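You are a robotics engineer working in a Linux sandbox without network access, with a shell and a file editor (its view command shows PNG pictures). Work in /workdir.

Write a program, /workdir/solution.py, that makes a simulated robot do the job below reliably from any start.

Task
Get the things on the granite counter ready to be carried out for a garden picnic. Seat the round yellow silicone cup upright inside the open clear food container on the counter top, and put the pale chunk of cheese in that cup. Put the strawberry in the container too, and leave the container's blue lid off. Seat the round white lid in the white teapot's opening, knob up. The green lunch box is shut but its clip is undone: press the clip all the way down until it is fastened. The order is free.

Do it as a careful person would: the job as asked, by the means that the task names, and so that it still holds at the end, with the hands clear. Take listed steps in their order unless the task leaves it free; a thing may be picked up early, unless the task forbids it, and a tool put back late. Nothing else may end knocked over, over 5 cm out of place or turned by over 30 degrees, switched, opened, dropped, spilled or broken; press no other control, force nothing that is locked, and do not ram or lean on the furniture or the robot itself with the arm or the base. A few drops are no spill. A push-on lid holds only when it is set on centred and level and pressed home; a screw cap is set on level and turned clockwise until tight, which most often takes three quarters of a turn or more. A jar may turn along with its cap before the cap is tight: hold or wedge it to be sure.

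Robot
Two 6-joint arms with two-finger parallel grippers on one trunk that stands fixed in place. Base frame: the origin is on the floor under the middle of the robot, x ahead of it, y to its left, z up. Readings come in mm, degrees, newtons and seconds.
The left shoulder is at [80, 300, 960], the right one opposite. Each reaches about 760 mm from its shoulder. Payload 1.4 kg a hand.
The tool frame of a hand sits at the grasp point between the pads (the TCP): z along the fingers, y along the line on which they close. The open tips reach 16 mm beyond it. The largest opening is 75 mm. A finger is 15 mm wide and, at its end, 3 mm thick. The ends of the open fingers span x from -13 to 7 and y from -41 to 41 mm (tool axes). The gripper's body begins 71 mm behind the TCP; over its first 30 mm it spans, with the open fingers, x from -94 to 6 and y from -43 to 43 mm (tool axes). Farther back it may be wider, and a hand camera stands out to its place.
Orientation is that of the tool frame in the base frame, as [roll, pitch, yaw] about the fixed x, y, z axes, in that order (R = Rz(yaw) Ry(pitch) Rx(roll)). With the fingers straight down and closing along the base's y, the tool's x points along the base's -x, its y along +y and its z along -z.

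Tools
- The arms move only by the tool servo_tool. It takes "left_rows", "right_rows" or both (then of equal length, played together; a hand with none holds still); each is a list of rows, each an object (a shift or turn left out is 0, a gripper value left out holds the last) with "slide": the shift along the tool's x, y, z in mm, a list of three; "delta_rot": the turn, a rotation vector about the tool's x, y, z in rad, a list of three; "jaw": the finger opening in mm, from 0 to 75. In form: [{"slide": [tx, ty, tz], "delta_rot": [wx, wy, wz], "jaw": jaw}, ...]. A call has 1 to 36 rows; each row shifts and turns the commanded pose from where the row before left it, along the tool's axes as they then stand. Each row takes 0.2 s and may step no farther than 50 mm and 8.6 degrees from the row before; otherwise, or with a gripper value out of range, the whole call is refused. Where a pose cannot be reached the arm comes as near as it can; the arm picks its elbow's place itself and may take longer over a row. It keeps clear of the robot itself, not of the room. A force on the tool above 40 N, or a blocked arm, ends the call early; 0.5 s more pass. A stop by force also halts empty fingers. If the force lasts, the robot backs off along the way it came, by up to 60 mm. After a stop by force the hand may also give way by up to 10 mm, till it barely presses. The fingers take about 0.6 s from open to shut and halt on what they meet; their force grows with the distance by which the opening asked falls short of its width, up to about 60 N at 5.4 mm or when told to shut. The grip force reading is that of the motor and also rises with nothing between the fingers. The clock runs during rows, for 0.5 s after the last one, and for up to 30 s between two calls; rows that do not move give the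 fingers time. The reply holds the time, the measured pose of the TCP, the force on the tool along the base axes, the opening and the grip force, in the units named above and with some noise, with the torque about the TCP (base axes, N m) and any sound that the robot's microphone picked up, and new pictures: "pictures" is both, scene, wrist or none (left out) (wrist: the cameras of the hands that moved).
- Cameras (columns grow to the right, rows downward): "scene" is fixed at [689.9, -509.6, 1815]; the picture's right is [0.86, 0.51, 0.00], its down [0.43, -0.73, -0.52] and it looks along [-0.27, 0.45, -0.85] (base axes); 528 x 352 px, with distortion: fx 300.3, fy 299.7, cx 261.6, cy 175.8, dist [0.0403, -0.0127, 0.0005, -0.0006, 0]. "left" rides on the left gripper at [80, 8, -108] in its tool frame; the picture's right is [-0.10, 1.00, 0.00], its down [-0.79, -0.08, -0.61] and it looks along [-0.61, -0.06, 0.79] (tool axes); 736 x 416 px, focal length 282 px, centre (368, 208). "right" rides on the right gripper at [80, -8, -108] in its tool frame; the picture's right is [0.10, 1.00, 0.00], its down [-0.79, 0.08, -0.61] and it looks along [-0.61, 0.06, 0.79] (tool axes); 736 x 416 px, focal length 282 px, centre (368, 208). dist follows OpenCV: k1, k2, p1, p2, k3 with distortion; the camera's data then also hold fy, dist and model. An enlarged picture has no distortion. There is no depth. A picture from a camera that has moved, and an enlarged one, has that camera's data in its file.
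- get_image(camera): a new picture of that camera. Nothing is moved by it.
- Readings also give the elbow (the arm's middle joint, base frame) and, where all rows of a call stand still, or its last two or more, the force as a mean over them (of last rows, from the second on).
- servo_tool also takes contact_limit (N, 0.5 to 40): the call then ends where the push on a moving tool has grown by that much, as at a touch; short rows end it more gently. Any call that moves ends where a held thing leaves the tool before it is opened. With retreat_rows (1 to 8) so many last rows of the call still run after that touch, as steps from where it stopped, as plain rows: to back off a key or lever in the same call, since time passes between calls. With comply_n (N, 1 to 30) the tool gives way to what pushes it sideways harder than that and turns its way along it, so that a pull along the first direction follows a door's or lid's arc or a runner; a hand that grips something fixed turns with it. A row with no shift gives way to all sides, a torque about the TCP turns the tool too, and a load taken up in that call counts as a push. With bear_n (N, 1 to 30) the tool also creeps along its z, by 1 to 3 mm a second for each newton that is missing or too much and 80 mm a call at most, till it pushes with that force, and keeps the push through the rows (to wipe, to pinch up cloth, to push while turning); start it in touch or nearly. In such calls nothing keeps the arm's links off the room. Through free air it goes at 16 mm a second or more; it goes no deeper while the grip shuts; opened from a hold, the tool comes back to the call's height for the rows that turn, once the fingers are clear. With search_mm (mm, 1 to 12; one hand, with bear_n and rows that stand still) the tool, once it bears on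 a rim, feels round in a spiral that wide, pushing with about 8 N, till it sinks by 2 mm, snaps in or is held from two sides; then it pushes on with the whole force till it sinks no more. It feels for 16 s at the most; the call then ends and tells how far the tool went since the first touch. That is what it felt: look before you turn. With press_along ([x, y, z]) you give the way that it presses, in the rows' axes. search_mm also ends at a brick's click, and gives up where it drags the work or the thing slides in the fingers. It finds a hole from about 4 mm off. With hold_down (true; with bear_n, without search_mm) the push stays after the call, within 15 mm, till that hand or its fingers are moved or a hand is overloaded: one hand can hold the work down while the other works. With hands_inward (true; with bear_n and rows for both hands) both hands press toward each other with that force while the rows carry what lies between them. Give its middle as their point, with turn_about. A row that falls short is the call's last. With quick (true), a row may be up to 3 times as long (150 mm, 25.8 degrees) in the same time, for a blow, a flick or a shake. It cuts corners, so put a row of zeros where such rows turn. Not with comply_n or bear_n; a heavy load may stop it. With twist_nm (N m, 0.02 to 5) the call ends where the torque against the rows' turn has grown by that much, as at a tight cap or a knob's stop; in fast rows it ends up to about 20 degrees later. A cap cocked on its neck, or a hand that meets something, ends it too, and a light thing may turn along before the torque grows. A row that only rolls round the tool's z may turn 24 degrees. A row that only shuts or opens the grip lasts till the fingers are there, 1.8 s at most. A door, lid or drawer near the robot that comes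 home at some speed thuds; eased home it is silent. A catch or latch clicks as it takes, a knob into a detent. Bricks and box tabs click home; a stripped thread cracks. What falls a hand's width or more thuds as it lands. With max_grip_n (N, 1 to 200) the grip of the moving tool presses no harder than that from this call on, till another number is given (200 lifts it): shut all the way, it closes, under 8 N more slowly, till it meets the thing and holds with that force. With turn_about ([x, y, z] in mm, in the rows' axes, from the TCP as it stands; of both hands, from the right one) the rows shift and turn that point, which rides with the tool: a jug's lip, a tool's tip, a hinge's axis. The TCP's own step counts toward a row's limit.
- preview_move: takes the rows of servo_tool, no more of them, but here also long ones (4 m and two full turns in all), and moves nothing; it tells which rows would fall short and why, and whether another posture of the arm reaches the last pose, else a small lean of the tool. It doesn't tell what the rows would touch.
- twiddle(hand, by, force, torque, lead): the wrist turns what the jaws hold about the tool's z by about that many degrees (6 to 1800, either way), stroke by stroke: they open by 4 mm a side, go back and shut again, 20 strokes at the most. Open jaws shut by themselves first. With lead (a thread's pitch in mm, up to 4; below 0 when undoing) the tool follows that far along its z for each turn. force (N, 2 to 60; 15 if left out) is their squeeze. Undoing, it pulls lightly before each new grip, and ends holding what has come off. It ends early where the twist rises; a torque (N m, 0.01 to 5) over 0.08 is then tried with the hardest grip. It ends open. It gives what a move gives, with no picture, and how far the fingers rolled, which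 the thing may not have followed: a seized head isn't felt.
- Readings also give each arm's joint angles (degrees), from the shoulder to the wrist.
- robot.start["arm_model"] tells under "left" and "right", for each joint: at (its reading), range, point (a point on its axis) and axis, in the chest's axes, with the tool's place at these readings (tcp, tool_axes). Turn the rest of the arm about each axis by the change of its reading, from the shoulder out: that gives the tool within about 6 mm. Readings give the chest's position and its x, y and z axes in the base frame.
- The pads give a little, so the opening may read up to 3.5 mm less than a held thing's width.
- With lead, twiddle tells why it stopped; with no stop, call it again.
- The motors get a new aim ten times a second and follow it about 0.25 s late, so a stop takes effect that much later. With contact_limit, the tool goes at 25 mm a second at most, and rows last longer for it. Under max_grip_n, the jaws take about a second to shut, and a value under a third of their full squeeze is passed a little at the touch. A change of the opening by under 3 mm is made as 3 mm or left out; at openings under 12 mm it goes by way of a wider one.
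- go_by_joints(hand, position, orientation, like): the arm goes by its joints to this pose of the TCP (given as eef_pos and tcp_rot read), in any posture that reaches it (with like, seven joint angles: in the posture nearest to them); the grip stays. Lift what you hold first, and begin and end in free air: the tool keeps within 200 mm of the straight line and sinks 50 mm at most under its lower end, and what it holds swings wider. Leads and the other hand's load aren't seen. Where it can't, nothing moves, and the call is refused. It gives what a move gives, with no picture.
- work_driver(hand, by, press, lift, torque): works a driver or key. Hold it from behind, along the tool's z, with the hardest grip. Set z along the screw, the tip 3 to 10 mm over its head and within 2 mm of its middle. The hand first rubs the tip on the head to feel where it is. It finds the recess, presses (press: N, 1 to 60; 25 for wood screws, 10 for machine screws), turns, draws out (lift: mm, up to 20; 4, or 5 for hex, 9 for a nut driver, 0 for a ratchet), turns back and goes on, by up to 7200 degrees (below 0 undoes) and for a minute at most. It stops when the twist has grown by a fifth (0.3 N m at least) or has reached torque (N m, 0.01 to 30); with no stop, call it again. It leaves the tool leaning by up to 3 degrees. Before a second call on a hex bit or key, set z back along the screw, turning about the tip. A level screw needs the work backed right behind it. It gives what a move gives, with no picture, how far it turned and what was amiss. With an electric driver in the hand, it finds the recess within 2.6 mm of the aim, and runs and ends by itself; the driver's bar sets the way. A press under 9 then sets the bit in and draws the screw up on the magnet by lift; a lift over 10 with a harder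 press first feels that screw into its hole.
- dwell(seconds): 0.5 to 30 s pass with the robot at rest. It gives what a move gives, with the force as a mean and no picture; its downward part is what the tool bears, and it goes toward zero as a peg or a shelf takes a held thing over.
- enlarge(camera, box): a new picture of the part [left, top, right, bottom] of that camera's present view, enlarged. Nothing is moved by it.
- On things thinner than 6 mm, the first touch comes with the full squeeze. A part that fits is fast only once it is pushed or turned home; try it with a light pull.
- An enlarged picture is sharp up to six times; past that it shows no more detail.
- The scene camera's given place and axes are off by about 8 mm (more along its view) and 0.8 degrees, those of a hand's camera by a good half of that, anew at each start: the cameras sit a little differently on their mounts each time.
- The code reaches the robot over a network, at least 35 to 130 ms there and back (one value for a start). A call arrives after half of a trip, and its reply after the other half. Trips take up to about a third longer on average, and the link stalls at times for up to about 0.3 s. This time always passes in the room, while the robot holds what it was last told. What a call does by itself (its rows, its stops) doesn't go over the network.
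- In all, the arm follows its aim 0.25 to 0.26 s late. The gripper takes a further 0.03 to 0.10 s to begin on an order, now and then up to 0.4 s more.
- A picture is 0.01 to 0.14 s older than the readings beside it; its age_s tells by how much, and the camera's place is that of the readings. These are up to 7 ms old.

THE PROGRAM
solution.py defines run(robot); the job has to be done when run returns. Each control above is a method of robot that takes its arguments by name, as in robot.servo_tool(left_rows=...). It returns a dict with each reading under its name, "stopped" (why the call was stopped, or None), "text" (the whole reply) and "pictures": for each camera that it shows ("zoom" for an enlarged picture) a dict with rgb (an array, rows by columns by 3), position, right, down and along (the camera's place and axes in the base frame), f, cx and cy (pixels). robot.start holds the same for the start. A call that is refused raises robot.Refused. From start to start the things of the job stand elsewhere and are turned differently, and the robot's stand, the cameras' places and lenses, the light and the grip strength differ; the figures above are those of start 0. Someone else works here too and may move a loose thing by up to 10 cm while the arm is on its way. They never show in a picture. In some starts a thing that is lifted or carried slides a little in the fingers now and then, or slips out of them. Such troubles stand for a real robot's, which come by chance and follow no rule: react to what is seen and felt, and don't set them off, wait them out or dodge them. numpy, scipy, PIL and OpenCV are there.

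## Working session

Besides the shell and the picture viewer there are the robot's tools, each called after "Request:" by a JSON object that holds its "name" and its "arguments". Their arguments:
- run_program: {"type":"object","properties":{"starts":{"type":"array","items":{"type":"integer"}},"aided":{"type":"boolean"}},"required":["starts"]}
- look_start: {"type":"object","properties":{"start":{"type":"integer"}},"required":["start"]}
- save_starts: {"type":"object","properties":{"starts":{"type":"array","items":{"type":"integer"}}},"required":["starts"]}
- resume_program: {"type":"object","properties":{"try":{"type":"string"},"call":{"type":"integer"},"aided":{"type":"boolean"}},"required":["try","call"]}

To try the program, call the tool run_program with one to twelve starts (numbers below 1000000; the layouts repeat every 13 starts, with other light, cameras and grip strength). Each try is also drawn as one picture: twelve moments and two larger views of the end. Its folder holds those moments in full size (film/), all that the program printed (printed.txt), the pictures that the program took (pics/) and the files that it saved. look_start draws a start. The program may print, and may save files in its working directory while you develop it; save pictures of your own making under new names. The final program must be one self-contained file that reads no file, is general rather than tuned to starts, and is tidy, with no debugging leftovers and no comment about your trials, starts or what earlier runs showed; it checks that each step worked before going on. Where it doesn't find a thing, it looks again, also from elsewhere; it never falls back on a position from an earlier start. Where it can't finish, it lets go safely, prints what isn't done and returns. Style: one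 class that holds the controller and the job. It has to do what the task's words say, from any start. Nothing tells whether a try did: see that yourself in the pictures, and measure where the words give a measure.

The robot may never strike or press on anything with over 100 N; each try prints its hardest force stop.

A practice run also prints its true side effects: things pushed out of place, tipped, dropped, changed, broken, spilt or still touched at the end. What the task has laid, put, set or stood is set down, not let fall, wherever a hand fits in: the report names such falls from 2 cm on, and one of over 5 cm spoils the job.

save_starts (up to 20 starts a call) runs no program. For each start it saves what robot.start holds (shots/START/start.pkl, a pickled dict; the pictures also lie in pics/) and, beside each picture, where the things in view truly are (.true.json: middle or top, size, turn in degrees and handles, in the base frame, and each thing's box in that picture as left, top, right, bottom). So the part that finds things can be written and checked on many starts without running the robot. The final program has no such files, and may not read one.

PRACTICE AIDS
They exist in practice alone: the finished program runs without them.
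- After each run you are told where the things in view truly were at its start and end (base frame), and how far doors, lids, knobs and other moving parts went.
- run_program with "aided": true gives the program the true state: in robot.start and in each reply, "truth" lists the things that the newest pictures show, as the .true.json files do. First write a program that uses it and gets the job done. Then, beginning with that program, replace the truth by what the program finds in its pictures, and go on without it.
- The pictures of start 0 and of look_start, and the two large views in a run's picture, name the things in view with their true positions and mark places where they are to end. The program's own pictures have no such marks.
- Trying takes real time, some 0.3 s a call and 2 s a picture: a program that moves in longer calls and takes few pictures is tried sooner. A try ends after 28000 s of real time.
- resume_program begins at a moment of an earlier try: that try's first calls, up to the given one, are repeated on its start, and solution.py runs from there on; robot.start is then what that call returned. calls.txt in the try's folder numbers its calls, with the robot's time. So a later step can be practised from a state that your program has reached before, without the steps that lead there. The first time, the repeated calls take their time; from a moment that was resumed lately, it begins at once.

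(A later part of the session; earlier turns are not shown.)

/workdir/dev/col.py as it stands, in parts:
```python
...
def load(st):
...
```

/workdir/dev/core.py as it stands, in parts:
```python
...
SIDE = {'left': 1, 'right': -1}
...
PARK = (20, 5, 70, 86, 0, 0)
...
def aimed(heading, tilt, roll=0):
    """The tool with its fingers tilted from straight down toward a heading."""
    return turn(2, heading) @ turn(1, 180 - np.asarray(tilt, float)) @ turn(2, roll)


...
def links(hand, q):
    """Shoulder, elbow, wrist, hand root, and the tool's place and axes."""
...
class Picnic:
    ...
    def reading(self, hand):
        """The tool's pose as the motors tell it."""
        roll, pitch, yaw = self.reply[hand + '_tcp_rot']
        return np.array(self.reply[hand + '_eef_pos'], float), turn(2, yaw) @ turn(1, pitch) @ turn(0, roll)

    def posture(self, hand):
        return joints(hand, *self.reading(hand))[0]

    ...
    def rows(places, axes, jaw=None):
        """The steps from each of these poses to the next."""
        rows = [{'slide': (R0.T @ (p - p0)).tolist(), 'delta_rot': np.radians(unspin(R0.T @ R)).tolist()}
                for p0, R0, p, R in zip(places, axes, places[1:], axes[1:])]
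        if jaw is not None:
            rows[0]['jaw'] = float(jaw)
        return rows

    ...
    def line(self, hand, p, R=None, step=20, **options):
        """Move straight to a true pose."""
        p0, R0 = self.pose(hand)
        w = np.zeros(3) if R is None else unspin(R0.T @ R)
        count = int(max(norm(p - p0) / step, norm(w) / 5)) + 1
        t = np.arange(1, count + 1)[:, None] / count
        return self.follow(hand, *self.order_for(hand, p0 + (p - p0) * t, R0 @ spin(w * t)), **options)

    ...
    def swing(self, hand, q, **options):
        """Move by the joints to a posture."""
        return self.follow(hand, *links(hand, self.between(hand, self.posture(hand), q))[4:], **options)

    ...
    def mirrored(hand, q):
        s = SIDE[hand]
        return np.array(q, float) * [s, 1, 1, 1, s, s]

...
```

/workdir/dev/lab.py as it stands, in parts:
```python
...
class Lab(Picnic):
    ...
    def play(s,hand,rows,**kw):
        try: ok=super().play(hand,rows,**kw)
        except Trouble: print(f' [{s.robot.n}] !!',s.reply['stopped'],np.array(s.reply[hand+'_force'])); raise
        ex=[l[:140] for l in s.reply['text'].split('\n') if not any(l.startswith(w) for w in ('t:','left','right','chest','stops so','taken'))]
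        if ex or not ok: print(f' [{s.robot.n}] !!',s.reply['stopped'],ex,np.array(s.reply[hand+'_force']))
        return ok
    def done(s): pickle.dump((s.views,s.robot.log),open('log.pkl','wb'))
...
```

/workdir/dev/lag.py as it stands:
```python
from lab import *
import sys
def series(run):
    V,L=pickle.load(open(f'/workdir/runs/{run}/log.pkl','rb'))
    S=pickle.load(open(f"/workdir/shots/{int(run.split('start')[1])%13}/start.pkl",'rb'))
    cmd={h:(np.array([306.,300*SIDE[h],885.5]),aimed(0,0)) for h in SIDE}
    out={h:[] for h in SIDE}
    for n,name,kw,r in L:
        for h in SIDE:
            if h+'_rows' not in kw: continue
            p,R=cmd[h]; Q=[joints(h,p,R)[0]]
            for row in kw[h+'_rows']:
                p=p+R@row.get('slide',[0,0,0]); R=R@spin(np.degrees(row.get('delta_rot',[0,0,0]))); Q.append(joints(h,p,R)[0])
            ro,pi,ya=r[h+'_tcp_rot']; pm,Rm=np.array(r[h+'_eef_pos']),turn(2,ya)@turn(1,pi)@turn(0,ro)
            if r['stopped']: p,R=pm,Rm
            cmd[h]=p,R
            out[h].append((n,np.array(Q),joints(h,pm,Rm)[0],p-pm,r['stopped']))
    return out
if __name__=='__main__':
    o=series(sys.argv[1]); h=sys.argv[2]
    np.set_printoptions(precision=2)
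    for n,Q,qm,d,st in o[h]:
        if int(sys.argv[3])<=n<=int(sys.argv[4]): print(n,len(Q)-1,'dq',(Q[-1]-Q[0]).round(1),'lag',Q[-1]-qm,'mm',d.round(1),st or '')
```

```bash
cd /workdir && sed -n 1130,1450p dev/core.py
```

```text
    def feels_held(self):
        held = self.held
        return max(held.width - 10, .6) < self.gap(held.hand) < held.width + 10 and self.reply[held.hand + '_gripper_force'] > .6

    def held_at(self):
        p, R = self.pose(self.held.hand)
        return pose_of(p + R @ self.held.place, R @ self.held.axes)

    def take(self, name, plan):
        """Grip a thing and lift it."""
        self.grip(name, plan)
        hand, at = plan.hand, self.at.pop(name)
        p, R = self.pose(hand)
        self.line(hand, *self.raised(hand, p, R, 18), step=8)
        if self.sighted(hand):
            self.line(hand, *self.raised(hand, p, R, 62 if at[2] - TOP > 1 else 32))
        else:
            self.line(hand, *self.hover(hand, p, R, 75))
        self.check_hold(self.look(hand))

    def check_hold(self, view):
        """Make sure that the thing is still in the fingers, and see whether it has slid or turned in them."""
        held, thing = self.held, THINGS[self.held.name]
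        if not self.feels_held():
            raise Trouble(f'the {held.name} slipped out of the fingers')
        if view is None:
            return
        p, R = self.pose(held.hand)
        ways = np.array([[2.4, 0, 1.8, 0, 0, 0, 0], [0, 0, 0, 0, 4, 0, 0], [0, 0, 0, 0, 0, 0, .1], [-1.2, 0, 1.6, 0, 0, 0, 0],
                         [0, 1, 0, 0, 0, 0, 0], [0, 0, 0, 2, 0, 0, 0], [0, 0, 0, 0, 0, 2, 0]])
        ways = ways[{'berry': [0], 'cheese': [0, 1], 'cup': [0, 1, 2], 'lid': [0, 1, 3, 4, 5, 6]}[held.name]]

        def hold(x):
            S, pads = spin(x @ ways[:, 3:6]), np.array([0, 0, 8])
            return pads + S @ (held.place - pads) + x @ ways[:, :3], S @ held.axes

        def hull(x):
            place, axes = hold(x)
            return (thing.hull @ axes.T + place) * [1, 1 - x @ ways[:, 6], 1] @ R.T + p

        x, support, _ = self.fit([view], hull, len(ways), thing.cue, (10, 4))
        was = self.held_at()
        print('   hold', np.round(x @ ways, 2))
        if support > .4:
            held.place, held.axes = hold(x)
        self.debug('in hand', held.name, self.held_at(), support, was, view)

    def put(self, goals, cost, host=None):
        """Set the held thing down at the best of these goals; tells False if their host has moved meanwhile."""
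        held, hand, how = self.held, self.held.hand, HANDLING[self.held.name]
        pinch = SimpleNamespace(p=-(held.place @ held.axes)[None], R=held.axes.T[None], out=(held.out @ held.axes)[None],
                                width=np.array([self.gap(hand)]))
        risk = self.stances(hand, held.name, pinch, goals, how.narrow).risk[:, 0] + cost
        if risk.min() > 25:
            raise Trouble(f'there is no room to set the {held.name} down')
        goal = goals[risk.argmin()].copy()
        anchor = 'container' if host and self.within(host, 'container') else host
        base = self.at.get(anchor)
        over = self.at[host][2] + how.over - goal[2] if host else 30
        print('   put risk', risk.min(), host and (goal[:3] - base[:3]) @ axes_of(base))

        def stance(height):
            R = axes_of(goal) @ held.axes.T
            return self.raised(hand, goal[:3] - R @ held.place, R, height) if height else (goal[:3] - R @ held.place, R)

        self.go(hand, *stance(over + 5) if tilt_of(stance(over + 5)[1]) < 56 else self.hover(hand, *stance(over), 25))
        for height, lower, within in ((over, .45 * over, 2), (0, 0, 1.2)):
            view = self.look(hand) if self.sighted(hand) else None
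            self.check_hold(view)
            if view and anchor:
                seen, support = self.find([view], anchor, base)
                self.debug('host', anchor, seen, support, base, view)
                if support > .4:
                    goal[:3], moved, base = goal[:3] + seen[:3] - base[:3], abs(seen - base), seen
                    if view.sure:
                        self.note(anchor, seen, [view])
                    if norm(moved[:2]) > 15 or moved[5] > 6:
                        return False
                elif height and self.filled(view, anchor, base) < .3:
                    raise Trouble(f'the {anchor} is not where it was')
            if height:
                self.reach(hand, *stance(height), 4)
            self.reach(hand, *stance(lower), within, 10)
        self.look(hand); self.debug('down', held.name, self.held_at(), 0, goal)
        self.release(self.at[host][2] + how.rest - TOP if host else 0)
        return True

    def release(self, height):
        """Open the fingers and draw them off the thing, which then rests at this height."""
        held, hand, at = self.held, self.held.hand, self.held_at()
        p, R = self.pose(hand)
        self.held = None
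        self.note(held.name, standing(*at[[0, 1, 5]], height))
        self.play(hand, [{'jaw': min(self.gap(hand) + HANDLING[held.name].narrow, 75)}, {}, {}, {}])
        p = p + 22 * R @ held.out
        self.line(hand, *self.raised(hand, p, R, 0), step=8)
        self.line(hand, *self.raised(hand, p, R, 35, 10))

    def slide_container(self, goals, cost):
        """Pinch the container's wall and lead it, barely off the counter, to the best of these goals."""
        plan = self.plan('container', goals, cost, sliding=True)
        print('slide', plan)
        if plan.risk > 25:
            raise Trouble('there is no room to move the container')
        self.grip('container', plan)
        R = axes_of(plan.goal) @ self.held.axes.T
        self.reach(plan.hand, plan.goal[:3] - R @ self.held.place, R, 2.5, 7)
        self.release(0)
        self.locate('container')

    def recover(self):
        """After trouble: set down what is still in the fingers, and get the hands up."""
        for _ in range(2):
            try:
                if self.held and self.held.name == 'container':
                    self.release(0)
                elif self.held and self.feels_held():
                    spots = self.free_spots(self.held.name, count=6000)
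                    self.put(spots, norm(spots[:, :2] - self.held_at()[:2]) / 100)
                elif self.held:
                    self.at[self.held.name], self.held = standing(*self.held_at()[[0, 1, 5]]), None
                for hand in SIDE:
                    p, R = self.pose(hand)
                    if p[2] < TOP + 80:
                        self.line(hand, *self.raised(hand, p, R, TOP + 90 - p[2]), step=12)
                return
            except (Trouble, self.robot.Refused):
                pass
        if self.held:
            self.release(0)

    # ------------------------------------------------------------ the loose things

    def arrived(self, name):
        """Look whether a thing is as the job wants it."""
        how = HANDLING[name]
        if name == 'lid':
            return self.lid_seated()
        for views in self.views_of(self.at[how.host][:3] + 25 * UP, 190, 62):
            at, support = self.refine(views, 'container', self.at['container'])
            self.debug('check', 'container', at, support)
            if support > .5:
                self.note('container', at)
            if name == 'cheese':
                at = np.r_[self.at['cup'][:3] + how.rest * UP, 0, 0, self.at[name][5]]
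                self.debug('check', name, at, 0, None, views[-1])
                if self.filled(views[-1], name, at) > .45:
                    self.note(name, at)
                    return True
                continue
            at, support = self.find(views, name, standing(*self.at[name][[0, 1, 5]], how.rest))
            self.debug('check', name, at, support, None, views[-1])
            if name == 'cup' and at is not None:
                free, better = self.refine(views, name, at, rise=8, tilt=8)
                self.debug('check free', name, free, better)
                if norm(free[3:5]) > 10 and better > support + .1:
                    at, support = free, better
            if support > .6 - .08 * len(views):
                self.note(name, at)
                return self.within(name, 'container') and not at[3:5].any()
        return False

    def lid_seated(self):
        """Look from the side whether the lid lies level and deep in the teapot's opening."""
        rest = HANDLING['lid'].rest * UP
        for views in self.views_of(self.at['teapot'][:3] + rest + 10 * UP, 200, 20):
            pot, pot_support = self.find(views[-1:], 'teapot', self.at['teapot'])
            seat = np.r_[pot[:3] + rest, 0, 0, 0]
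            at, support = self.refine(views[-1:], 'lid', seat, rise=5, tilt=5)
            self.debug('check', 'teapot', pot, pot_support)
            self.debug('check', 'lid', at, support, seat, views[-1])
            if min(support, pot_support) > .35:
                self.note('lid', at + self.at['teapot'] - pot)
                return at[2] - seat[2] < 2.5 and norm(at[3:5]) < 4
        return False

    def draw_container_near(self):
        """Where the container stands too far off to reach into, slide it nearer."""
        at = self.at['container'].copy()

        def span(poses):
            return np.min([norm(poses[..., :2] - shoulder[:2]) for shoulder in SHOULDER.values()], 0)

        if span(at) > 640:
            spots = self.free_spots('container', (at[5] - 25, at[5] + 25), 600)
            self.home = at if self.home is None else self.home
            self.slide_container(spots, ((span(spots) - 500).clip(0) / 40) ** 2 + norm(spots[:, :2] - at[:2]) / 60)

    def return_container(self):
        """Slide the container back, if it was drawn near."""
        if self.home is None:
            return
        if 'container' in self.doubted:
            self.locate('container')

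        def astray():
            off = (self.at['container'] - self.home)[[0, 1, 5]]
            return norm(off[:2]) > 35 or abs((off[2] + 90) % 180 - 90) > 20

        if astray():
            u = self.chance.uniform(-1, 1, (100, 6)) * [15, 15, 0, 0, 0, 10]
            self.home[5] += 180 * round((self.at['container'][5] - self.home[5]) / 180)
            self.slide_container(self.home + u + [0, 0, 2, 0, 0, 0], norm(u) / 20)
        if astray():
            raise Trouble('the container did not follow')

    def bring(self, name):
        """One go at getting a thing to where the job wants it."""
        host = HANDLING[name].host
        if host in self.doubted or host not in self.at:
            self.locate(host)
        if name in self.doubted and name in self.at and norm(self.at[name][:2] - self.at[host][:2]) < 110 and self.arrived(name):
            return
        if name in self.doubted or name not in self.at:
            self.locate(name)
        if host == 'container' or self.within(host, 'container'):
            self.draw_container_near()
        goals = self.goals(name, 600)
        plan = self.plan(name, *goals)
        print(name, plan)
        if plan.risk > 5:
            risk, spot = self.relay(name, *goals)
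            print('relay', risk, spot)
            if risk + 2 < plan.risk:
                self.take(name, self.plan(name, self.turnings(name, spot), 0))
                self.put(self.turnings(name, spot), 0)
                plan = self.plan(name, *goals)
                print(name, plan)
        if plan.risk > 30:
            raise Trouble(f'the {name} cannot be reached')
        self.take(name, plan)
        if not any(self.put(*self.goals(name, 6000), host) for _ in range(3)):
            raise Trouble(f'the {host} keeps moving')
        if not self.arrived(name):
            raise Trouble(f'the {name} did not stay where it was put')

    # ---------------------------------------------------------------- the clip

    def clip_way(self, R):
        """The tool's places that lead the lower finger from over the open clip into the corner of its thumb tab."""
        x, y, _, _, _, yaw = self.at['box']
        angles, lifts = np.array([[0, 0, 0, 12, 24, 36, 48, 60, 72, 80, 83], [62, 30, 14, 14, 14, 14, 15, 15, 15, 13, 11]])
        tips = np.einsum('nij,nj->ni', turn(1, -angles), np.c_[np.full(11, -22.5), np.zeros(11), lifts]) + [-71.6, 0, 54]
        finger = np.array([3, -np.sign(R[2, 1]) * 37.7, 15.5])
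        return tips @ turn(2, yaw % 180 - 90).T + [x, y, TOP] - R @ finger, finger

    def clip_stance(self):
        """The hand and its axes for the clip: one finger presses the tab, the other keeps the box from tipping."""
        choices = []
        for hand in SIDE:
            for side in (1, -1):
                R = aimed(self.at['box'][5] % 180 - 90, 38, 90 * side) @ turn(1, -14.5)
                way = self.clip_way(R)[0]
                axes = np.tile(R, (len(way), 1, 1))
                room = np.minimum(*self.clearance(hand, way, axes, 73, ('box',))).min()
                q, slack = self.slack(hand, way, axes)
                choices.append((min(slack.min(), 20) + min(room, 20) - abs(q[0, 5] - self.posture(hand)[5]) / 50, hand, R))
        return max(choices, key=lambda choice: choice[0])[1:]

    def fasten_clip(self):
        """One go at the clip: lead its tab down, then press harder and harder till it clicks."""
        if 'box' in self.doubted or 'box' not in self.at:
            self.locate('box')
        hand, R = self.clip_stance()
        self.go(hand, *self.raised(hand, self.clip_way(R)[0][1], R, 25, 10), 73)
        at, support = self.find([self.look(hand)], 'box', self.at['box'])
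        self.debug('clip', 'box', at, support)
        if support < .4 or norm(at[:2] - self.at['box'][:2]) > 15:
            raise Trouble('the box is not where it was')
        self.note('box', at)
        way, finger = self.clip_way(R)
        self.line(hand, way[1], R)
        self.follow(hand, *self.order_for(hand, way[2:-2], np.tile(R, (len(way) - 4, 1, 1))))
        for p in way[-2:]:
            self.line(hand, p, R)
        for force in (27, 32, 38):
            if not self.clicks and norm(self.pose(hand)[0] - way[-1]) < 14:
                self.press(hand, finger, turn(2, at[5] % 180 - 90) @ [.33, 0, -1], force)
                print('   press', force, self.pose(hand)[0] - way[-1], self.clicks)
        self.line(hand, way[-1] + [-8, 0, 40], R)
        if not self.clicks:
            raise Trouble('it did not click')

    def press(self, hand, point, direction, force):
        """Push with a force at a point of the tool for a moment, by asking the soft joints to go beyond it and back."""
        q = self.posture(hand)
        p, R = links(hand, q + np.vstack([np.zeros(6), np.eye(6) * .1]))[4:]
        spots = p + R @ point
        strain = np.degrees((spots[1:] - spots[0]) @ direction / np.radians(100) / STIFFNESS)
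        forces = np.r_[np.linspace(0, 23, 7), 23, force, force, force, np.linspace(23, 0, 7)]
        with suppress(Trouble):
            self.play(hand, self.rows(*links(hand, q + np.outer(forces, strain))[4:]), quick=True)

    # ----------------------------------------------------------------- the job

    def insist(self, things, step, goes):
        """Try a step till it works; gives what was wrong the last time if it never does."""
        for _ in range(goes):
            try:
                return step()
            except (Trouble, self.robot.Refused) as trouble:
                reason = str(trouble)
            print('TROUBLE', reason)
            self.recover()
            self.doubted.update(things)
        return reason

    def do_job(self, steps='lid berry cup cheese back clip'):
        undone = {}
        for name in ('lid', 'berry', 'cup', 'cheese'):
            if name in steps:
                undone[name] = self.insist((name, HANDLING[name].host), lambda: self.bring(name), 6)
                self.mark(name)
        undone['back'] = self.insist(('container',), self.return_container, 3)
        if 'clip' in steps:
            self.clicks = 0
            undone['clip'] = self.insist(('box',), self.fasten_clip, 4)
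        for hand in SIDE:
            self.park(hand)
        print('RESULT', undone)
```

```bash
cd /workdir/dev && cat > bl1.py <<'E'
from lag import *
import matplotlib; matplotlib.use('Agg'); import matplotlib.pyplot as plt
E
python3 -c "import matplotlib" 2>&1; python3 lag.py 037_start1 left 1 50
```

```text
Traceback (most recent call last):
  File "<string>", line 1, in <module>
    import matplotlib
ModuleNotFoundError: No module named 'matplotlib'
1 7 dq [ -0.3  -9.3 -19.7  24.2  -0.3  -0.3] lag [-0.58 -0.05 -1.09  0.74 -0.45 -0.55] mm [ 0.9 -1.6  4.8] 
2 5 dq [ 19.7   6.5 -30.    8.8  -0.1  -0.2] lag [-0.28  0.62 -0.91  0.38 -0.39 -0.38] mm [1.9 0.  0.8] 
5 17 dq [-39.3  38.3 -30.9 -75.7   0.4   0.5] lag [-0.49  0.38  0.87 -1.49 -0.47  0.34] mm [ 2.1 -5.1 -5.3] 
6 1 dq [ 0.   2.   0.7 -2.2  1.   0.6] lag [-0.49  0.5   1.13 -0.57 -0.1   0.54] mm [  1.3  -5.9 -12.7] 
7 1 dq [-0.  -0.8  2.1 -0.2 -0.5 -0.6] lag [-0.42 -0.07 -0.51  0.25 -0.5   0.08] mm [-1.8 -3.1  4. ] 
8 2 dq [-2.1 -1.4 -0.4 -0.2  0.4  1.3] lag [-0.3  -0.55 -1.02  0.48 -0.07  0.41] mm [-4.1 -1.6 12.9] 
9 1 dq [ 0.  -0.3  0.2  5.8 -1.6 -0.5] lag [-0.3  -0.86 -0.53  1.31 -0.58  0.  ] mm [-5.2  0.1  8.8] 
10 1 dq [-0.8 -1.2 -0.3 -0.5 -1.4 -1. ] lag [-0.28 -0.19 -1.25  0.95 -0.14 -0.32] mm [-3.4 -2.   8.5] 
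11 1 dq [ 1.   0.1 -1.   0.6  1.7  0.1] lag [ 0.04  0.04 -2.02  1.15 -0.   -0.23] mm [-1.9  1.1 11.4] 
12 2 dq [ 2.8 -0.6  2.2 -1.1 -0.4 -0.9] lag [-0.19 -0.09 -1.18  0.76 -0.28 -0.33] mm [-2.1 -1.   7.5] 
13 2 dq [-3.1  0.4 -1.2 -0.4  1.1 -3.9] lag [-0.17  0.09 -0.32 -0.1   0.2  -0.03] mm [-0.7 -2.5  2. ] 
14 1 dq [-0.4  2.  -0.   0.2 -0.2  0.7] lag [-0.41  0.68  0.16  0.12 -0.22  0.19] mm [ 0.7 -4.6 -9.5] 
15 2 dq [ 0.7 -2.2 -3.  -0.4  0.3 -0.3] lag [-0.03 -0.37 -1.84  0.42 -0.07  0.1 ] mm [-3.4  1.3 17.5] 
16 1 dq [ 1.6  0.4  0.1 -1.   0.5 -4.3] lag [-0.03  0.01 -0.97  0.08 -0.03  0.02] mm [-1.   0.1  7.5] 
17 1 dq [ 0.9 -0.8  2.8 -0.6  1.5  5.7] lag [ 0.03 -0.15  0.05 -0.12 -0.05  0.35] mm [-0.2  0.9  1.7] 
18 2 dq [ 4.2  0.2 -0.4 -0.2 -0.7  2. ] lag [ 0.1   0.54 -2.09  0.9   0.01  0.71] mm [0.4 1.7 7.4] 
19 1 dq [-1.2 -0.9  0.5  1.7 -1.2 -0.7] lag [-0.41  0.22 -2.16  1.3  -0.54  0.09] mm [-2.7 -2.5  9.9] 
20 2 dq [-4.4  2.2 -1.3 -1.6 -1.1  1.9] lag [ 0.1   2.12 -2.53  0.76  0.08  0.64] mm [ 6.4 -0.9 -6.3] 
21 1 dq [-0.8  0.3 -0.8 -0.1 -2.5 -1.2] lag [-0.34  1.73 -2.42  1.11 -0.59  0.07] mm [ 3.3 -3.6 -4.3] 
22 1 dq [ 0.9 -0.3 -0.6  0.2  1.2 -2.6] lag [ 0.29  1.28 -1.71  0.6   0.25 -0.12] mm [ 4.1  1.1 -2.9] 
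23 1 dq [-0.2 -0.4  4.6 -3.2  0.9 -1.5] lag [ 0.1   0.66  0.12 -0.37  0.27 -0.21] mm [ 3.  -0.9 -6.9] 
24 1 dq [-1.3  0.4  1.2  1.3  2.8  1.7] lag [-0.5   1.15 -1.18  1.01  0.18  0.34] mm [ 0.3 -6.7 -7.5] 
25 1 dq [ 0.6  0.1 -0.9 -1.4  1.7  0.8] lag [-0.21  1.18 -0.84 -0.17  0.01  0.53] mm [ 3.3 -3.5 -5.8] 
26 1 dq [ 0.6  0.5 -3.2  4.1  0.1 -0.4] lag [-0.24  0.81 -0.42  0.39 -0.48  0.16] mm [ 2.  -2.1 -7.3] 
27 1 dq [ 0.4 -0.4  0.9  0.7 -2.5  1. ] lag [-0.04  0.57 -1.6   1.   -0.18  0.41] mm [0.5 0.2 2.6] 
28 6 dq [ -4.6 -17.5  17.2  30.2   3.8  22.2] lag [-0.17  0.26 -1.54  1.77  0.17  0.47] mm [-2.8 -0.6  3.3] 
29 1 dq [ 0.6 -2.8  4.5  1.3 -1.1  0.3] lag [ 0.32 -0.08 -1.12  1.28 -0.29  0.29] mm [-0.5  4.6  4.9] 
30 2 dq [ 4.6  0.3 -1.9  1.1 -0.4 -0.3] lag [-0.09  0.42 -2.38  1.3  -0.5  -0.18] mm [0.9 0.2 9.2] 
31 1 dq [-2.7  0.7 -1.7 -0.5  0.3  0.3] lag [-0.3   1.16 -2.32  1.34 -0.14  0.18] mm [ 1.5 -3.   2.2] 
32 2 dq [-1.1 -2.4 -0.  -3.3 -0.4  0.8] lag [-0.37  0.11 -1.29  0.03 -0.46  0.25] mm [ 0.7 -2.4  8.4] 
33 1 dq [-0.3  1.3 -2.1  0.6 -1.3 -0.9] lag [-0.42  1.27 -1.43  0.6  -0.54 -0.07] mm [ 2.6 -3.8 -3. ] 
34 3 dq [-4.4  5.7 -0.2 -0.5  1.3 -0.6] lag [-0.36  2.01 -1.49  0.45 -0.05 -0.19] mm [ 3.7 -6.  -9.4] 
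35 1 dq [ 1.  -0.8  1.2  0.  -0.5  0.2] lag [ 0.17  1.22 -1.22  0.58 -0.18 -0.06] mm [ 3.8  0.4 -4.3] 
36 2 dq [ 1.  -2.5 -1.2  0.4 -0.9  0.1] lag [-0.02 -0.44 -1.77  0.9  -0.42  0.01] mm [-1.1  1.7 14. ] 
37 2 dq [-1.  -0.9  1.1 -0.9  8.6 -0.8] lag [-0.55 -0.03 -0.78  0.58 -0.13 -0.3 ] mm [-3.2 -4.   4. ] 
38 2 dq [-1.6  1.8  2.4  0.3 -2.3  0.4] lag [-0.29  1.28 -0.41  0.56 -0.38  0.09] mm [  1.3  -2.5 -10.5] 
39 1 dq [ 0.3 -0.6 -0.7 -0.   1.5  0.2] lag [-0.08  0.73 -0.86  0.42  0.01  0.36] mm [ 1.5 -1.5 -1.8] 
40 1 dq [-0.9  1.8  1.9  0.2 -2.  -0. ] lag [-0.39  1.79 -1.5   1.04 -0.28 -0.06] mm [ 1.6 -4.3 -8.7] 
41 1 dq [ 1.1  1.6 -1.1  0.7 -0.3 -0.1] lag [-0.06  1.3  -1.48  0.78 -0.49 -0.16] mm [ 3.1 -0.9 -3.8] 
42 1 dq [ 0.8 -0.8 -1.5  0.2 -2.8  0.8] lag [-0.33  0.4  -1.71  0.77 -0.84  0.19] mm [ 1.2 -1.2  6.3] 
43 1 dq [ 0.2 -1.3 -1.7 -2.1 -0.5 -0.3] lag [-0.14 -0.7  -0.86 -0.16 -0.49 -0.09] mm [-0.3  0.1 13.3] 
44 1 dq [ 0.9 -2.4  1.3  0.4  0.5  1.8] lag [-0.03  0.17 -0.93  0.69 -0.15  0.28] mm [-0.1  0.4  3.1] 
45 1 dq [ 1.9 -0.4 -0.3  0.8  0.9 -0.4] lag [ 0.02 -0.1  -1.21  1.22  0.   -0.1 ] mm [-2.1  1.1  5.7] 
46 2 dq [-0.1 -3.8  0.2  1.7  0.4 -1.3] lag [-0.02 -0.07 -0.94  0.88 -0.02 -0.28] mm [-1.9  0.5  4.5] 
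47 2 dq [-0.7  3.   2.7 -0.5 -0.2 -0.1] lag [-0.3   1.5  -1.52  1.07 -0.01 -0.04] mm [ 1.7 -3.8 -5.7] 
48 1 dq [ 1.2  1.9  0.1 -4.  -0.8  3.3] lag [-0.06  0.57 -0.73 -0.23 -0.45  0.46] mm [ 3.5 -0.4  0.9] 
49 1 dq [ 1.  -0.2 -0.5  1.1  0.7 -0.9] lag [-0.02  0.39 -1.12  0.69 -0.07 -0.32] mm [ 0.5 -0.5  2.4] 
50 1 dq [-0.6  0.7  0.7  0.5  0.2  1.1] lag [-0.37  1.12 -0.62  0.85  0.15  0.22] mm [-0.3 -4.1 -8.3] 
```

```bash
cd /workdir && cat > solution.py <<'E'
import sys
sys.path.insert(0,'/workdir/dev')
from lab import *
def run(robot):
    c=Lab(robot); rng=np.random.default_rng(1); out=[]
    for hand in SIDE:
        p, _ = c.reading(hand)
        c.line(hand, np.array([300, p[1], 1010]), aimed(0, 5)); c.swing(hand, c.mirrored(hand, PARK))
    def rel(h,D,tag):
        q=c.posture(h); c.play(h,c.rows(*links(h,q+np.vstack([np.zeros(6),D]))[4:]))
        out.append((h,tag,np.array(D),q,c.posture(h),np.array(c.reply[h+'_force']),np.array(c.reply[h+'_moment'])))
    h='right'
    for k,q0 in enumerate(((-20,42,40,10,0,0),(-25,25,58,42,5,20))):
        c.swing(h,c.mirrored(h,q0))
        for s in (1,-1,1):
            for i in range(12): rel(h,[s*np.array([.15,.25,-.25,.25,.2,.2])],('stair',k))
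        for i in range(14):
            d=rng.normal(size=6)*rng.choice([.7,1.5,2.5],6)-.3*(c.posture(h)-c.mirrored(h,q0))
            n=int(abs(d).max()/.4)+3; t=np.linspace(0,1,n+1)[1:]; t=t*t*(3-2*t)
            rel(h,np.outer(t,d),('slow',k))
        for i in range(12):
            d=rng.normal(size=6)*rng.choice([.2,.5,1.5],6)-.3*(c.posture(h)-c.mirrored(h,q0))
            B=np.array([.45,1,-1,.7,.6,.6]); A=np.r_[np.repeat([1.1,-1,.9,-.8,.7,-.6,.5,-.4,.3],2),0]
            rel(h,np.vstack([np.outer([.3,.6,.9,1],d),d+np.outer(A,B)]),('dither2',k))
        for i in range(12):
            d=rng.normal(size=6)*rng.choice([.2,.5,1.5],6)-.3*(c.posture(h)-c.mirrored(h,q0))
            B=np.array([.45,1,-1,.7,.6,.6]); A=np.r_[np.linspace(1.5,.3,13)*(-1)**np.arange(13),0]
            rel(h,np.vstack([np.outer([.3,.6,.9,1],d),d+np.outer(A,B)]),('dither1',k))
    c.swing(h, c.mirrored(h, PARK))
    pickle.dump(out,open('out.pkl','wb')); c.done()
E
```

```text
(no output)
```

Request:
{"name": "run_program", "arguments": {"starts": [1,5]}}

```text
start 1: the program ran to its end; ended at 380 s after 155 calls; force stops 0; side effects: none; picture: runs/038_start1/film.png
truly, at the start (base frame, mm): muffin cup middle [635.0, 82.0, 930.0], turned -5.0 degrees; food container middle [617.0, -63.0, 943.0], turned 173.0 degrees; parmesan chunk middle [506.0, -62.0, 927.0], turned 11.0 degrees; strawberry middle [440.0, 66.0, 928.0], turned -36.0 degrees; teapot lid middle [515.0, -283.0, 934.0], turned -9.0 degrees; teapot middle [749.0, -286.0, 973.0], turned -57.0 degrees; lunch box clip middle [539.0, 252.0, 976.0], turned to 90.0 degrees (shut 0.0, open 90.0); dishwasher start button middle [426.0, -575.0, 835.0], slid to -0.0 (shut 0.0, open 3.0); lunch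 box middle [626.0, 252.0, 936.0], turned -90.0 degrees; lunch box lid middle [627.0, 254.0, 982.0], turned to -0.0 degrees (shut 0.0, open 105.0); narrow cabinet drawer middle [631.0, 137.0, 775.0], slid to 0.0 (shut 0.0, open 400.0); dishwasher door middle [455.0, -372.0, 489.0], turned to 0.0 degrees (shut 0.0, open 88.0)
truly, at the end (base frame, mm): muffin cup middle [635.0, 82.0, 930.0], turned -5.0 degrees; food container middle [617.0, -63.0, 943.0], turned 173.0 degrees; parmesan chunk middle [506.0, -62.0, 927.0], turned 11.0 degrees; strawberry middle [440.0, 66.0, 928.0], turned -36.0 degrees; teapot lid middle [515.0, -283.0, 934.0], turned -9.0 degrees; teapot middle [749.0, -286.0, 973.0], turned -57.0 degrees; lunch box clip middle [539.0, 252.0, 976.0], turned to 90.0 degrees (shut 0.0, open 90.0); dishwasher start button middle [426.0, -575.0, 835.0], slid to -0.0 (shut 0.0, open 3.0); lunch box lid middle [627.0, 254.0, 982.0], turned to -0.0 degrees (shut 0.0, open 105.0); lunch box middle [626.0, 252.0, 936.0], turned -90.0 degrees
truly, parts that move: lunch box clip turns from 0 (shut) to 90 (open) degrees: 90 at the start, 90 to 90 on the way, 90 at the end; dishwasher start button slides from 0 (shut) to 3 (open) mm: -0 at the start, -0 to -0 on the way, -0 at the end; lunch box lid turns from 0 (shut) to 105 (open) degrees: -0 at the start, -0 to -0 on the way, -0 at the end; narrow cabinet drawer slides from 0 (shut) to 400 (open) mm: 0 at the start, 0 to 0 on the way, 0 at the end; dishwasher door turns from 0 (shut) to 88 (open) degrees: 0 at the start, 0 to 0 on the way, 0 at the end

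start 5: the program ran to its end; ended at 372 s after 155 calls; force stops 0; side effects: none; picture: runs/038_start5/film.png
truly, at the start (base frame, mm): muffin cup middle [650.0, 190.0, 930.0], turned 46.0 degrees; food container middle [616.0, 47.0, 943.0], turned -161.0 degrees; parmesan chunk middle [454.0, 131.0, 927.0], turned -176.0 degrees; strawberry middle [453.0, 232.0, 928.0], turned -64.0 degrees; teapot lid middle [507.0, -127.0, 934.0], turned -154.0 degrees; teapot middle [650.0, -166.0, 973.0], turned -90.0 degrees; lunch box clip middle [539.0, 370.0, 976.0], turned to 90.0 degrees (shut 0.0, open 90.0); dishwasher start button middle [426.0, -325.0, 835.0], slid to -0.0 (shut 0.0, open 3.0); lunch box middle [626.0, 370.0, 936.0], turned -90.0 degrees; lunch box lid middle [627.0, 372.0, 982.0], turned to -0.0 degrees (shut 0.0, open 105.0); narrow cabinet drawer middle [631.0, 387.0, 775.0], slid to 0.0 (shut 0.0, open 400.0)
truly, at the end (base frame, mm): muffin cup middle [650.0, 190.0, 930.0], turned 46.0 degrees; food container middle [616.0, 47.0, 943.0], turned -161.0 degrees; parmesan chunk middle [454.0, 131.0, 927.0], turned -176.0 degrees; strawberry middle [453.0, 232.0, 928.0], turned -64.0 degrees; teapot lid middle [507.0, -127.0, 934.0], turned -154.0 degrees; teapot middle [650.0, -166.0, 973.0], turned -90.0 degrees; lunch box clip middle [539.0, 370.0, 976.0], turned to 90.0 degrees (shut 0.0, open 90.0); dishwasher start button middle [426.0, -325.0, 835.0], slid to -0.0 (shut 0.0, open 3.0); lunch box lid middle [627.0, 372.0, 982.0], turned to -0.0 degrees (shut 0.0, open 105.0); lunch box middle [626.0, 370.0, 936.0], turned -90.0 degrees; narrow cabinet drawer middle [631.0, 387.0, 775.0], slid to 0.0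 (shut 0.0, open 400.0)
truly, parts that move: lunch box clip turns from 0 (shut) to 90 (open) degrees: 90 at the start, 90 to 90 on the way, 90 at the end; dishwasher start button slides from 0 (shut) to 3 (open) mm: -0 at the start, -0 to -0 on the way, -0 at the end; lunch box lid turns from 0 (shut) to 105 (open) degrees: -0 at the start, -0 to -0 on the way, -0 at the end; narrow cabinet drawer slides from 0 (shut) to 400 (open) mm: 0 at the start, 0 to 0 on the way, 0 at the end; garbage disposal switch turns from -24 (shut) to 24 (open) degrees: -24 at the start, -24 to -24 on the way, -24 at the end
```

```bash
cd /workdir/dev && cat > bl1.py <<'E'
from lab import *
import sys
np.set_printoptions(precision=2)
for run in sys.argv[1:]:
    O=pickle.load(open(f'/workdir/runs/{run}/out.pkl','rb'))
    lag=np.zeros(6); L=[]
    for h,tag,D,q0,q1,F,M in O:
        lag=lag+D[-1]-(q1-q0); L.append(lag)
    L=np.array(L)
    if run==sys.argv[1]:
      for (h,tag,D,q0,q1,F,M),l in zip(O,L):
        if tag[1]==0 and tag[0] in('stair','slow'): print(tag[0],D[-1][:5],'moved',(q1-q0)[:5],'lag',l[:5])
    for k in (0,1):
      for t in ('dither2','dither1'):
        I=[i for i,o in enumerate(O) if o[1]==(t,k)][1:]
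        e=np.array([links('right',O[i][3]+O[i][2][-1])[4]-links('right',O[i][4])[4] for i in I])
        print(run,k,t,'lag mean',L[I].mean(0),'sd',L[I].std(0),'miss rms',np.sqrt((e**2).mean(0)))
E
python3 bl1.py 038_start1 038_start5
```

```text
stair [ 0.15  0.25 -0.25  0.25  0.2 ] moved [ 0.14  0.44 -0.09 -0.15  0.14] lag [ 0.01 -0.19 -0.16  0.4   0.06]
stair [ 0.15  0.25 -0.25  0.25  0.2 ] moved [ 0.08  0.24  0.84 -0.78  0.18] lag [ 0.09 -0.18 -1.25  1.43  0.09]
stair [ 0.15  0.25 -0.25  0.25  0.2 ] moved [ 0.02 -0.17  0.14  0.48 -0.09] lag [ 0.22  0.24 -1.64  1.2   0.38]
stair [ 0.15  0.25 -0.25  0.25  0.2 ] moved [ 0.09  0.04  0.06 -0.2   0.09] lag [ 0.28  0.45 -1.95  1.65  0.49]
stair [ 0.15  0.25 -0.25  0.25  0.2 ] moved [ 0.2   0.02  0.12  0.12 -0.  ] lag [ 0.22  0.68 -2.32  1.78  0.69]
stair [ 0.15  0.25 -0.25  0.25  0.2 ] moved [ 0.29  0.35 -0.65  0.47  0.68] lag [ 0.09  0.59 -1.93  1.56  0.21]
stair [ 0.15  0.25 -0.25  0.25  0.2 ] moved [ 0.05 -0.17  0.25 -0.02 -0.06] lag [ 0.19  1.   -2.43  1.84  0.46]
stair [ 0.15  0.25 -0.25  0.25  0.2 ] moved [ 0.21  0.15 -0.16  0.18  0.4 ] lag [ 0.13  1.11 -2.52  1.91  0.26]
stair [ 0.15  0.25 -0.25  0.25  0.2 ] moved [ 0.08  0.65 -1.15  0.87 -0.03] lag [ 0.2   0.71 -1.62  1.29  0.49]
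stair [ 0.15  0.25 -0.25  0.25  0.2 ] moved [ 0.22  0.05  0.9  -0.52  0.12] lag [ 0.13  0.91 -2.78  2.05  0.57]
stair [ 0.15  0.25 -0.25  0.25  0.2 ] moved [ 0.12  0.4  -1.29  1.16  0.49] lag [ 0.15  0.76 -1.74  1.14  0.28]
stair [ 0.15  0.25 -0.25  0.25  0.2 ] moved [ 0.19 -0.03  0.21 -0.28  0.19] lag [ 0.11  1.04 -2.2   1.66  0.28]
stair [-0.15 -0.25  0.25 -0.25 -0.2 ] moved [-0.04  0.01  0.15  0.06 -0.04] lag [ 0.    0.78 -2.1   1.35  0.13]
stair [-0.15 -0.25  0.25 -0.25 -0.2 ] moved [-0.08  0.07 -0.12  0.06 -0.18] lag [-0.06  0.46 -1.73  1.04  0.11]
stair [-0.15 -0.25  0.25 -0.25 -0.2 ] moved [-0.12 -0.1   0.95 -1.19  0.09] lag [-0.09  0.31 -2.43  1.99 -0.18]
stair [-0.15 -0.25  0.25 -0.25 -0.2 ] moved [-0.03 -0.13  0.12  0.13 -0.04] lag [-0.21  0.18 -2.3   1.61 -0.34]
stair [-0.15 -0.25  0.25 -0.25 -0.2 ] moved [-0.13  0.07 -0.03 -0.06 -0.62] lag [-0.23 -0.14 -2.03  1.42  0.07]
stair [-0.15 -0.25  0.25 -0.25 -0.2 ] moved [-0.06 -0.23  0.56 -0.7   0.15] lag [-0.32 -0.16 -2.33  1.86 -0.28]
stair [-0.15 -0.25  0.25 -0.25 -0.2 ] moved [-0.14  0.02 -0.01  0.   -0.14] lag [-0.33 -0.42 -2.07  1.61 -0.33]
stair [-0.15 -0.25  0.25 -0.25 -0.2 ] moved [-0.01  0.03 -0.28  0.3   0.09] lag [-0.47 -0.7  -1.54  1.06 -0.62]
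stair [-0.15 -0.25  0.25 -0.25 -0.2 ] moved [-0.25 -0.15 -0.36 -0.36 -0.63] lag [-0.37 -0.8  -0.92  1.18 -0.19]
stair [-0.15 -0.25  0.25 -0.25 -0.2 ] moved [-0.2  -0.02  0.18  0.05 -0.21] lag [-0.31 -1.02 -0.85  0.87 -0.19]
stair [-0.15 -0.25  0.25 -0.25 -0.2 ] moved [-0.12 -0.53  0.82 -0.16 -0.02] lag [-0.34 -0.74 -1.43  0.79 -0.36]
stair [-0.15 -0.25  0.25 -0.25 -0.2 ] moved [-0.32 -0.89  1.71 -1.29 -0.6 ] lag [-0.17 -0.11 -2.89  1.83  0.04]
stair [ 0.15  0.25 -0.25  0.25  0.2 ] moved [ 0.19  0.05 -0.05  0.1   0.19] lag [-0.21  0.09 -3.09  1.98  0.05]
stair [ 0.15  0.25 -0.25  0.25  0.2 ] moved [-0.01 -0.14 -0.66  0.69 -0.01] lag [-0.05  0.49 -2.68  1.54  0.26]
stair [ 0.15  0.25 -0.25  0.25  0.2 ] moved [ 0.09  0.11 -0.21  0.   -0.01] lag [ 0.01  0.63 -2.72  1.79  0.47]
stair [ 0.15  0.25 -0.25  0.25  0.2 ] moved [ 0.07  0.03 -0.33  0.42  0.47] lag [ 0.09  0.84 -2.64  1.62  0.2 ]
stair [ 0.15  0.25 -0.25  0.25  0.2 ] moved [ 0.12  0.07 -0.12 -0.17  0.12] lag [ 0.12  1.02 -2.77  2.03  0.28]
stair [ 0.15  0.25 -0.25  0.25  0.2 ] moved [ 0.06  0.34 -0.65  0.46 -0.04] lag [ 0.2   0.93 -2.37  1.83  0.52]
stair [ 0.15  0.25 -0.25  0.25  0.2 ] moved [ 0.08 -0.12  0.29 -0.23 -0.03] lag [ 0.27  1.29 -2.92  2.31  0.75]
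stair [ 0.15  0.25 -0.25  0.25  0.2 ] moved [ 0.3   0.35 -0.51  0.46  0.7 ] lag [ 0.12  1.19 -2.66  2.09  0.25]
stair [ 0.15  0.25 -0.25  0.25  0.2 ] moved [ 0.11  0.26 -0.3   0.45  0.01] lag [ 0.16  1.18 -2.61  1.89  0.44]
stair [ 0.15  0.25 -0.25  0.25  0.2 ] moved [ 0.04  0.64 -1.18  0.94  0.21] lag [ 0.27  0.79 -1.68  1.2   0.43]
stair [ 0.15  0.25 -0.25  0.25  0.2 ] moved [ 0.23  0.24 -0.09 -0.15  0.23] lag [ 0.19  0.79 -1.84  1.61  0.41]
stair [ 0.15  0.25 -0.25  0.25  0.2 ] moved [ 0.15  0.48 -0.69  0.7   0.03] lag [ 0.19  0.56 -1.4   1.16  0.57]
slow [-0.02  0.88  2.11 -3.33  0.91] moved [ 0.06  0.86  1.68 -2.59  0.86] lag [ 0.11  0.58 -0.97  0.42  0.63]
slow [-0.07 -1.39  2.74 -1.11 -0.94] moved [-0.    0.08  2.54 -1.54 -0.37] lag [ 0.05 -0.89 -0.78  0.85  0.06]
slow [-2.23 -2.1   0.61 -0.82  0.32] moved [-1.94 -1.94  0.14 -0.23  0.06] lag [-0.25 -1.05 -0.3   0.25  0.32]
slow [-0.33 -0.56  1.11  5.23 -2.27] moved [-0.4  -1.12  2.21  4.21 -1.97] lag [-0.17 -0.49 -1.4   1.27  0.01]
slow [-0.86 -1.69  0.15 -1.06 -1.86] moved [-0.72 -1.13 -0.06 -1.07 -1.81] lag [-0.31 -1.05 -1.19  1.28 -0.04]
slow [ 0.88 -0.18 -0.84  0.47  1.86] moved [ 0.4  -0.35 -0.99  0.74  1.2 ] lag [ 0.18 -0.88 -1.03  1.01  0.62]
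slow [ 2.72 -0.85  2.51 -1.26 -0.71] moved [ 2.79 -0.74  2.74 -1.42  0.02] lag [ 0.11 -0.98 -1.27  1.17 -0.11]
slow [-3.08  0.27 -0.93 -0.45  1.3 ] moved [-2.61 -0.26 -0.28 -0.55  1.05] lag [-0.36 -0.46 -1.92  1.27  0.14]
slow [-0.75  2.08 -0.34  0.7  -0.4 ] moved [-0.93  1.3  -1.27  0.81 -0.39] lag [-0.18  0.33 -1.    1.16  0.13]
slow [ 0.88 -2.63 -3.13 -0.27  0.44] moved [ 0.76 -1.52 -2.58 -0.17  0.4 ] lag [-0.05 -0.78 -1.55  1.07  0.17]
slow [ 1.84  0.66  0.4  -1.22  0.58] moved [ 1.7  -0.11  0.15 -0.88  0.5 ] lag [ 0.09 -0.01 -1.3   0.73  0.25]
slow [ 0.84 -0.67  2.74 -0.66  1.36] moved [ 0.8  -0.5   3.84 -1.54  1.13] lag [ 0.13 -0.18 -2.4   1.61  0.49]
slow [ 4.15  0.38 -1.05  0.11 -0.78] moved [ 4.22  0.13 -1.69  0.25 -0.15] lag [ 0.07  0.06 -1.76  1.48 -0.14]
slow [-1.17 -1.13  0.94  2.11 -1.67] moved [-0.84 -0.84  1.31  2.16 -1.79] lag [-0.26 -0.24 -2.13  1.42 -0.02]
038_start1 0 dither2 lag mean [-0.06  0.16 -2.09  1.75  0.15  0.06] sd [0.07 0.3  0.55 0.3  0.11 0.07] miss rms [1.41 1.36 4.49]
038_start1 0 dither1 lag mean [-0.02  0.04 -1.64  1.35  0.15  0.05] sd [0.09 0.3  0.54 0.27 0.18 0.09] miss rms [1.63 1.41 5.42]
038_start1 1 dither2 lag mean [-0.05 -0.03 -0.15 -0.07  0.31  0.82] sd [0.1  0.2  0.34 0.21 0.2  0.14] miss rms [1.19 0.67 3.73]
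038_start1 1 dither1 lag mean [ 0.   -0.   -0.12 -0.04  0.44  0.8 ] sd [0.09 0.27 0.42 0.28 0.19 0.06] miss rms [0.76 0.47 2.3 ]
038_start5 0 dither2 lag mean [ 0.04 -2.52  4.41 -1.81  0.31 -0.27] sd [0.08 0.17 0.47 0.44 0.15 0.08] miss rms [1.37 0.81 4.47]
038_start5 0 dither1 lag mean [ 0.04 -2.47  4.3  -1.82  0.37 -0.23] sd [0.09 0.32 0.34 0.23 0.12 0.1 ] miss rms [2.17 0.7  6.9 ]
038_start5 1 dither2 lag mean [-0.22 -2.73  4.86 -2.74  0.33 -0.21] sd [0.07 0.2  0.21 0.17 0.09 0.07] miss rms [0.42 0.76 2.83]
038_start5 1 dither1 lag mean [-0.33 -2.51  4.8  -2.8   0.2  -0.24] sd [0.07 0.17 0.38 0.26 0.1  0.06] miss rms [0.57 0.72 2.39]
```

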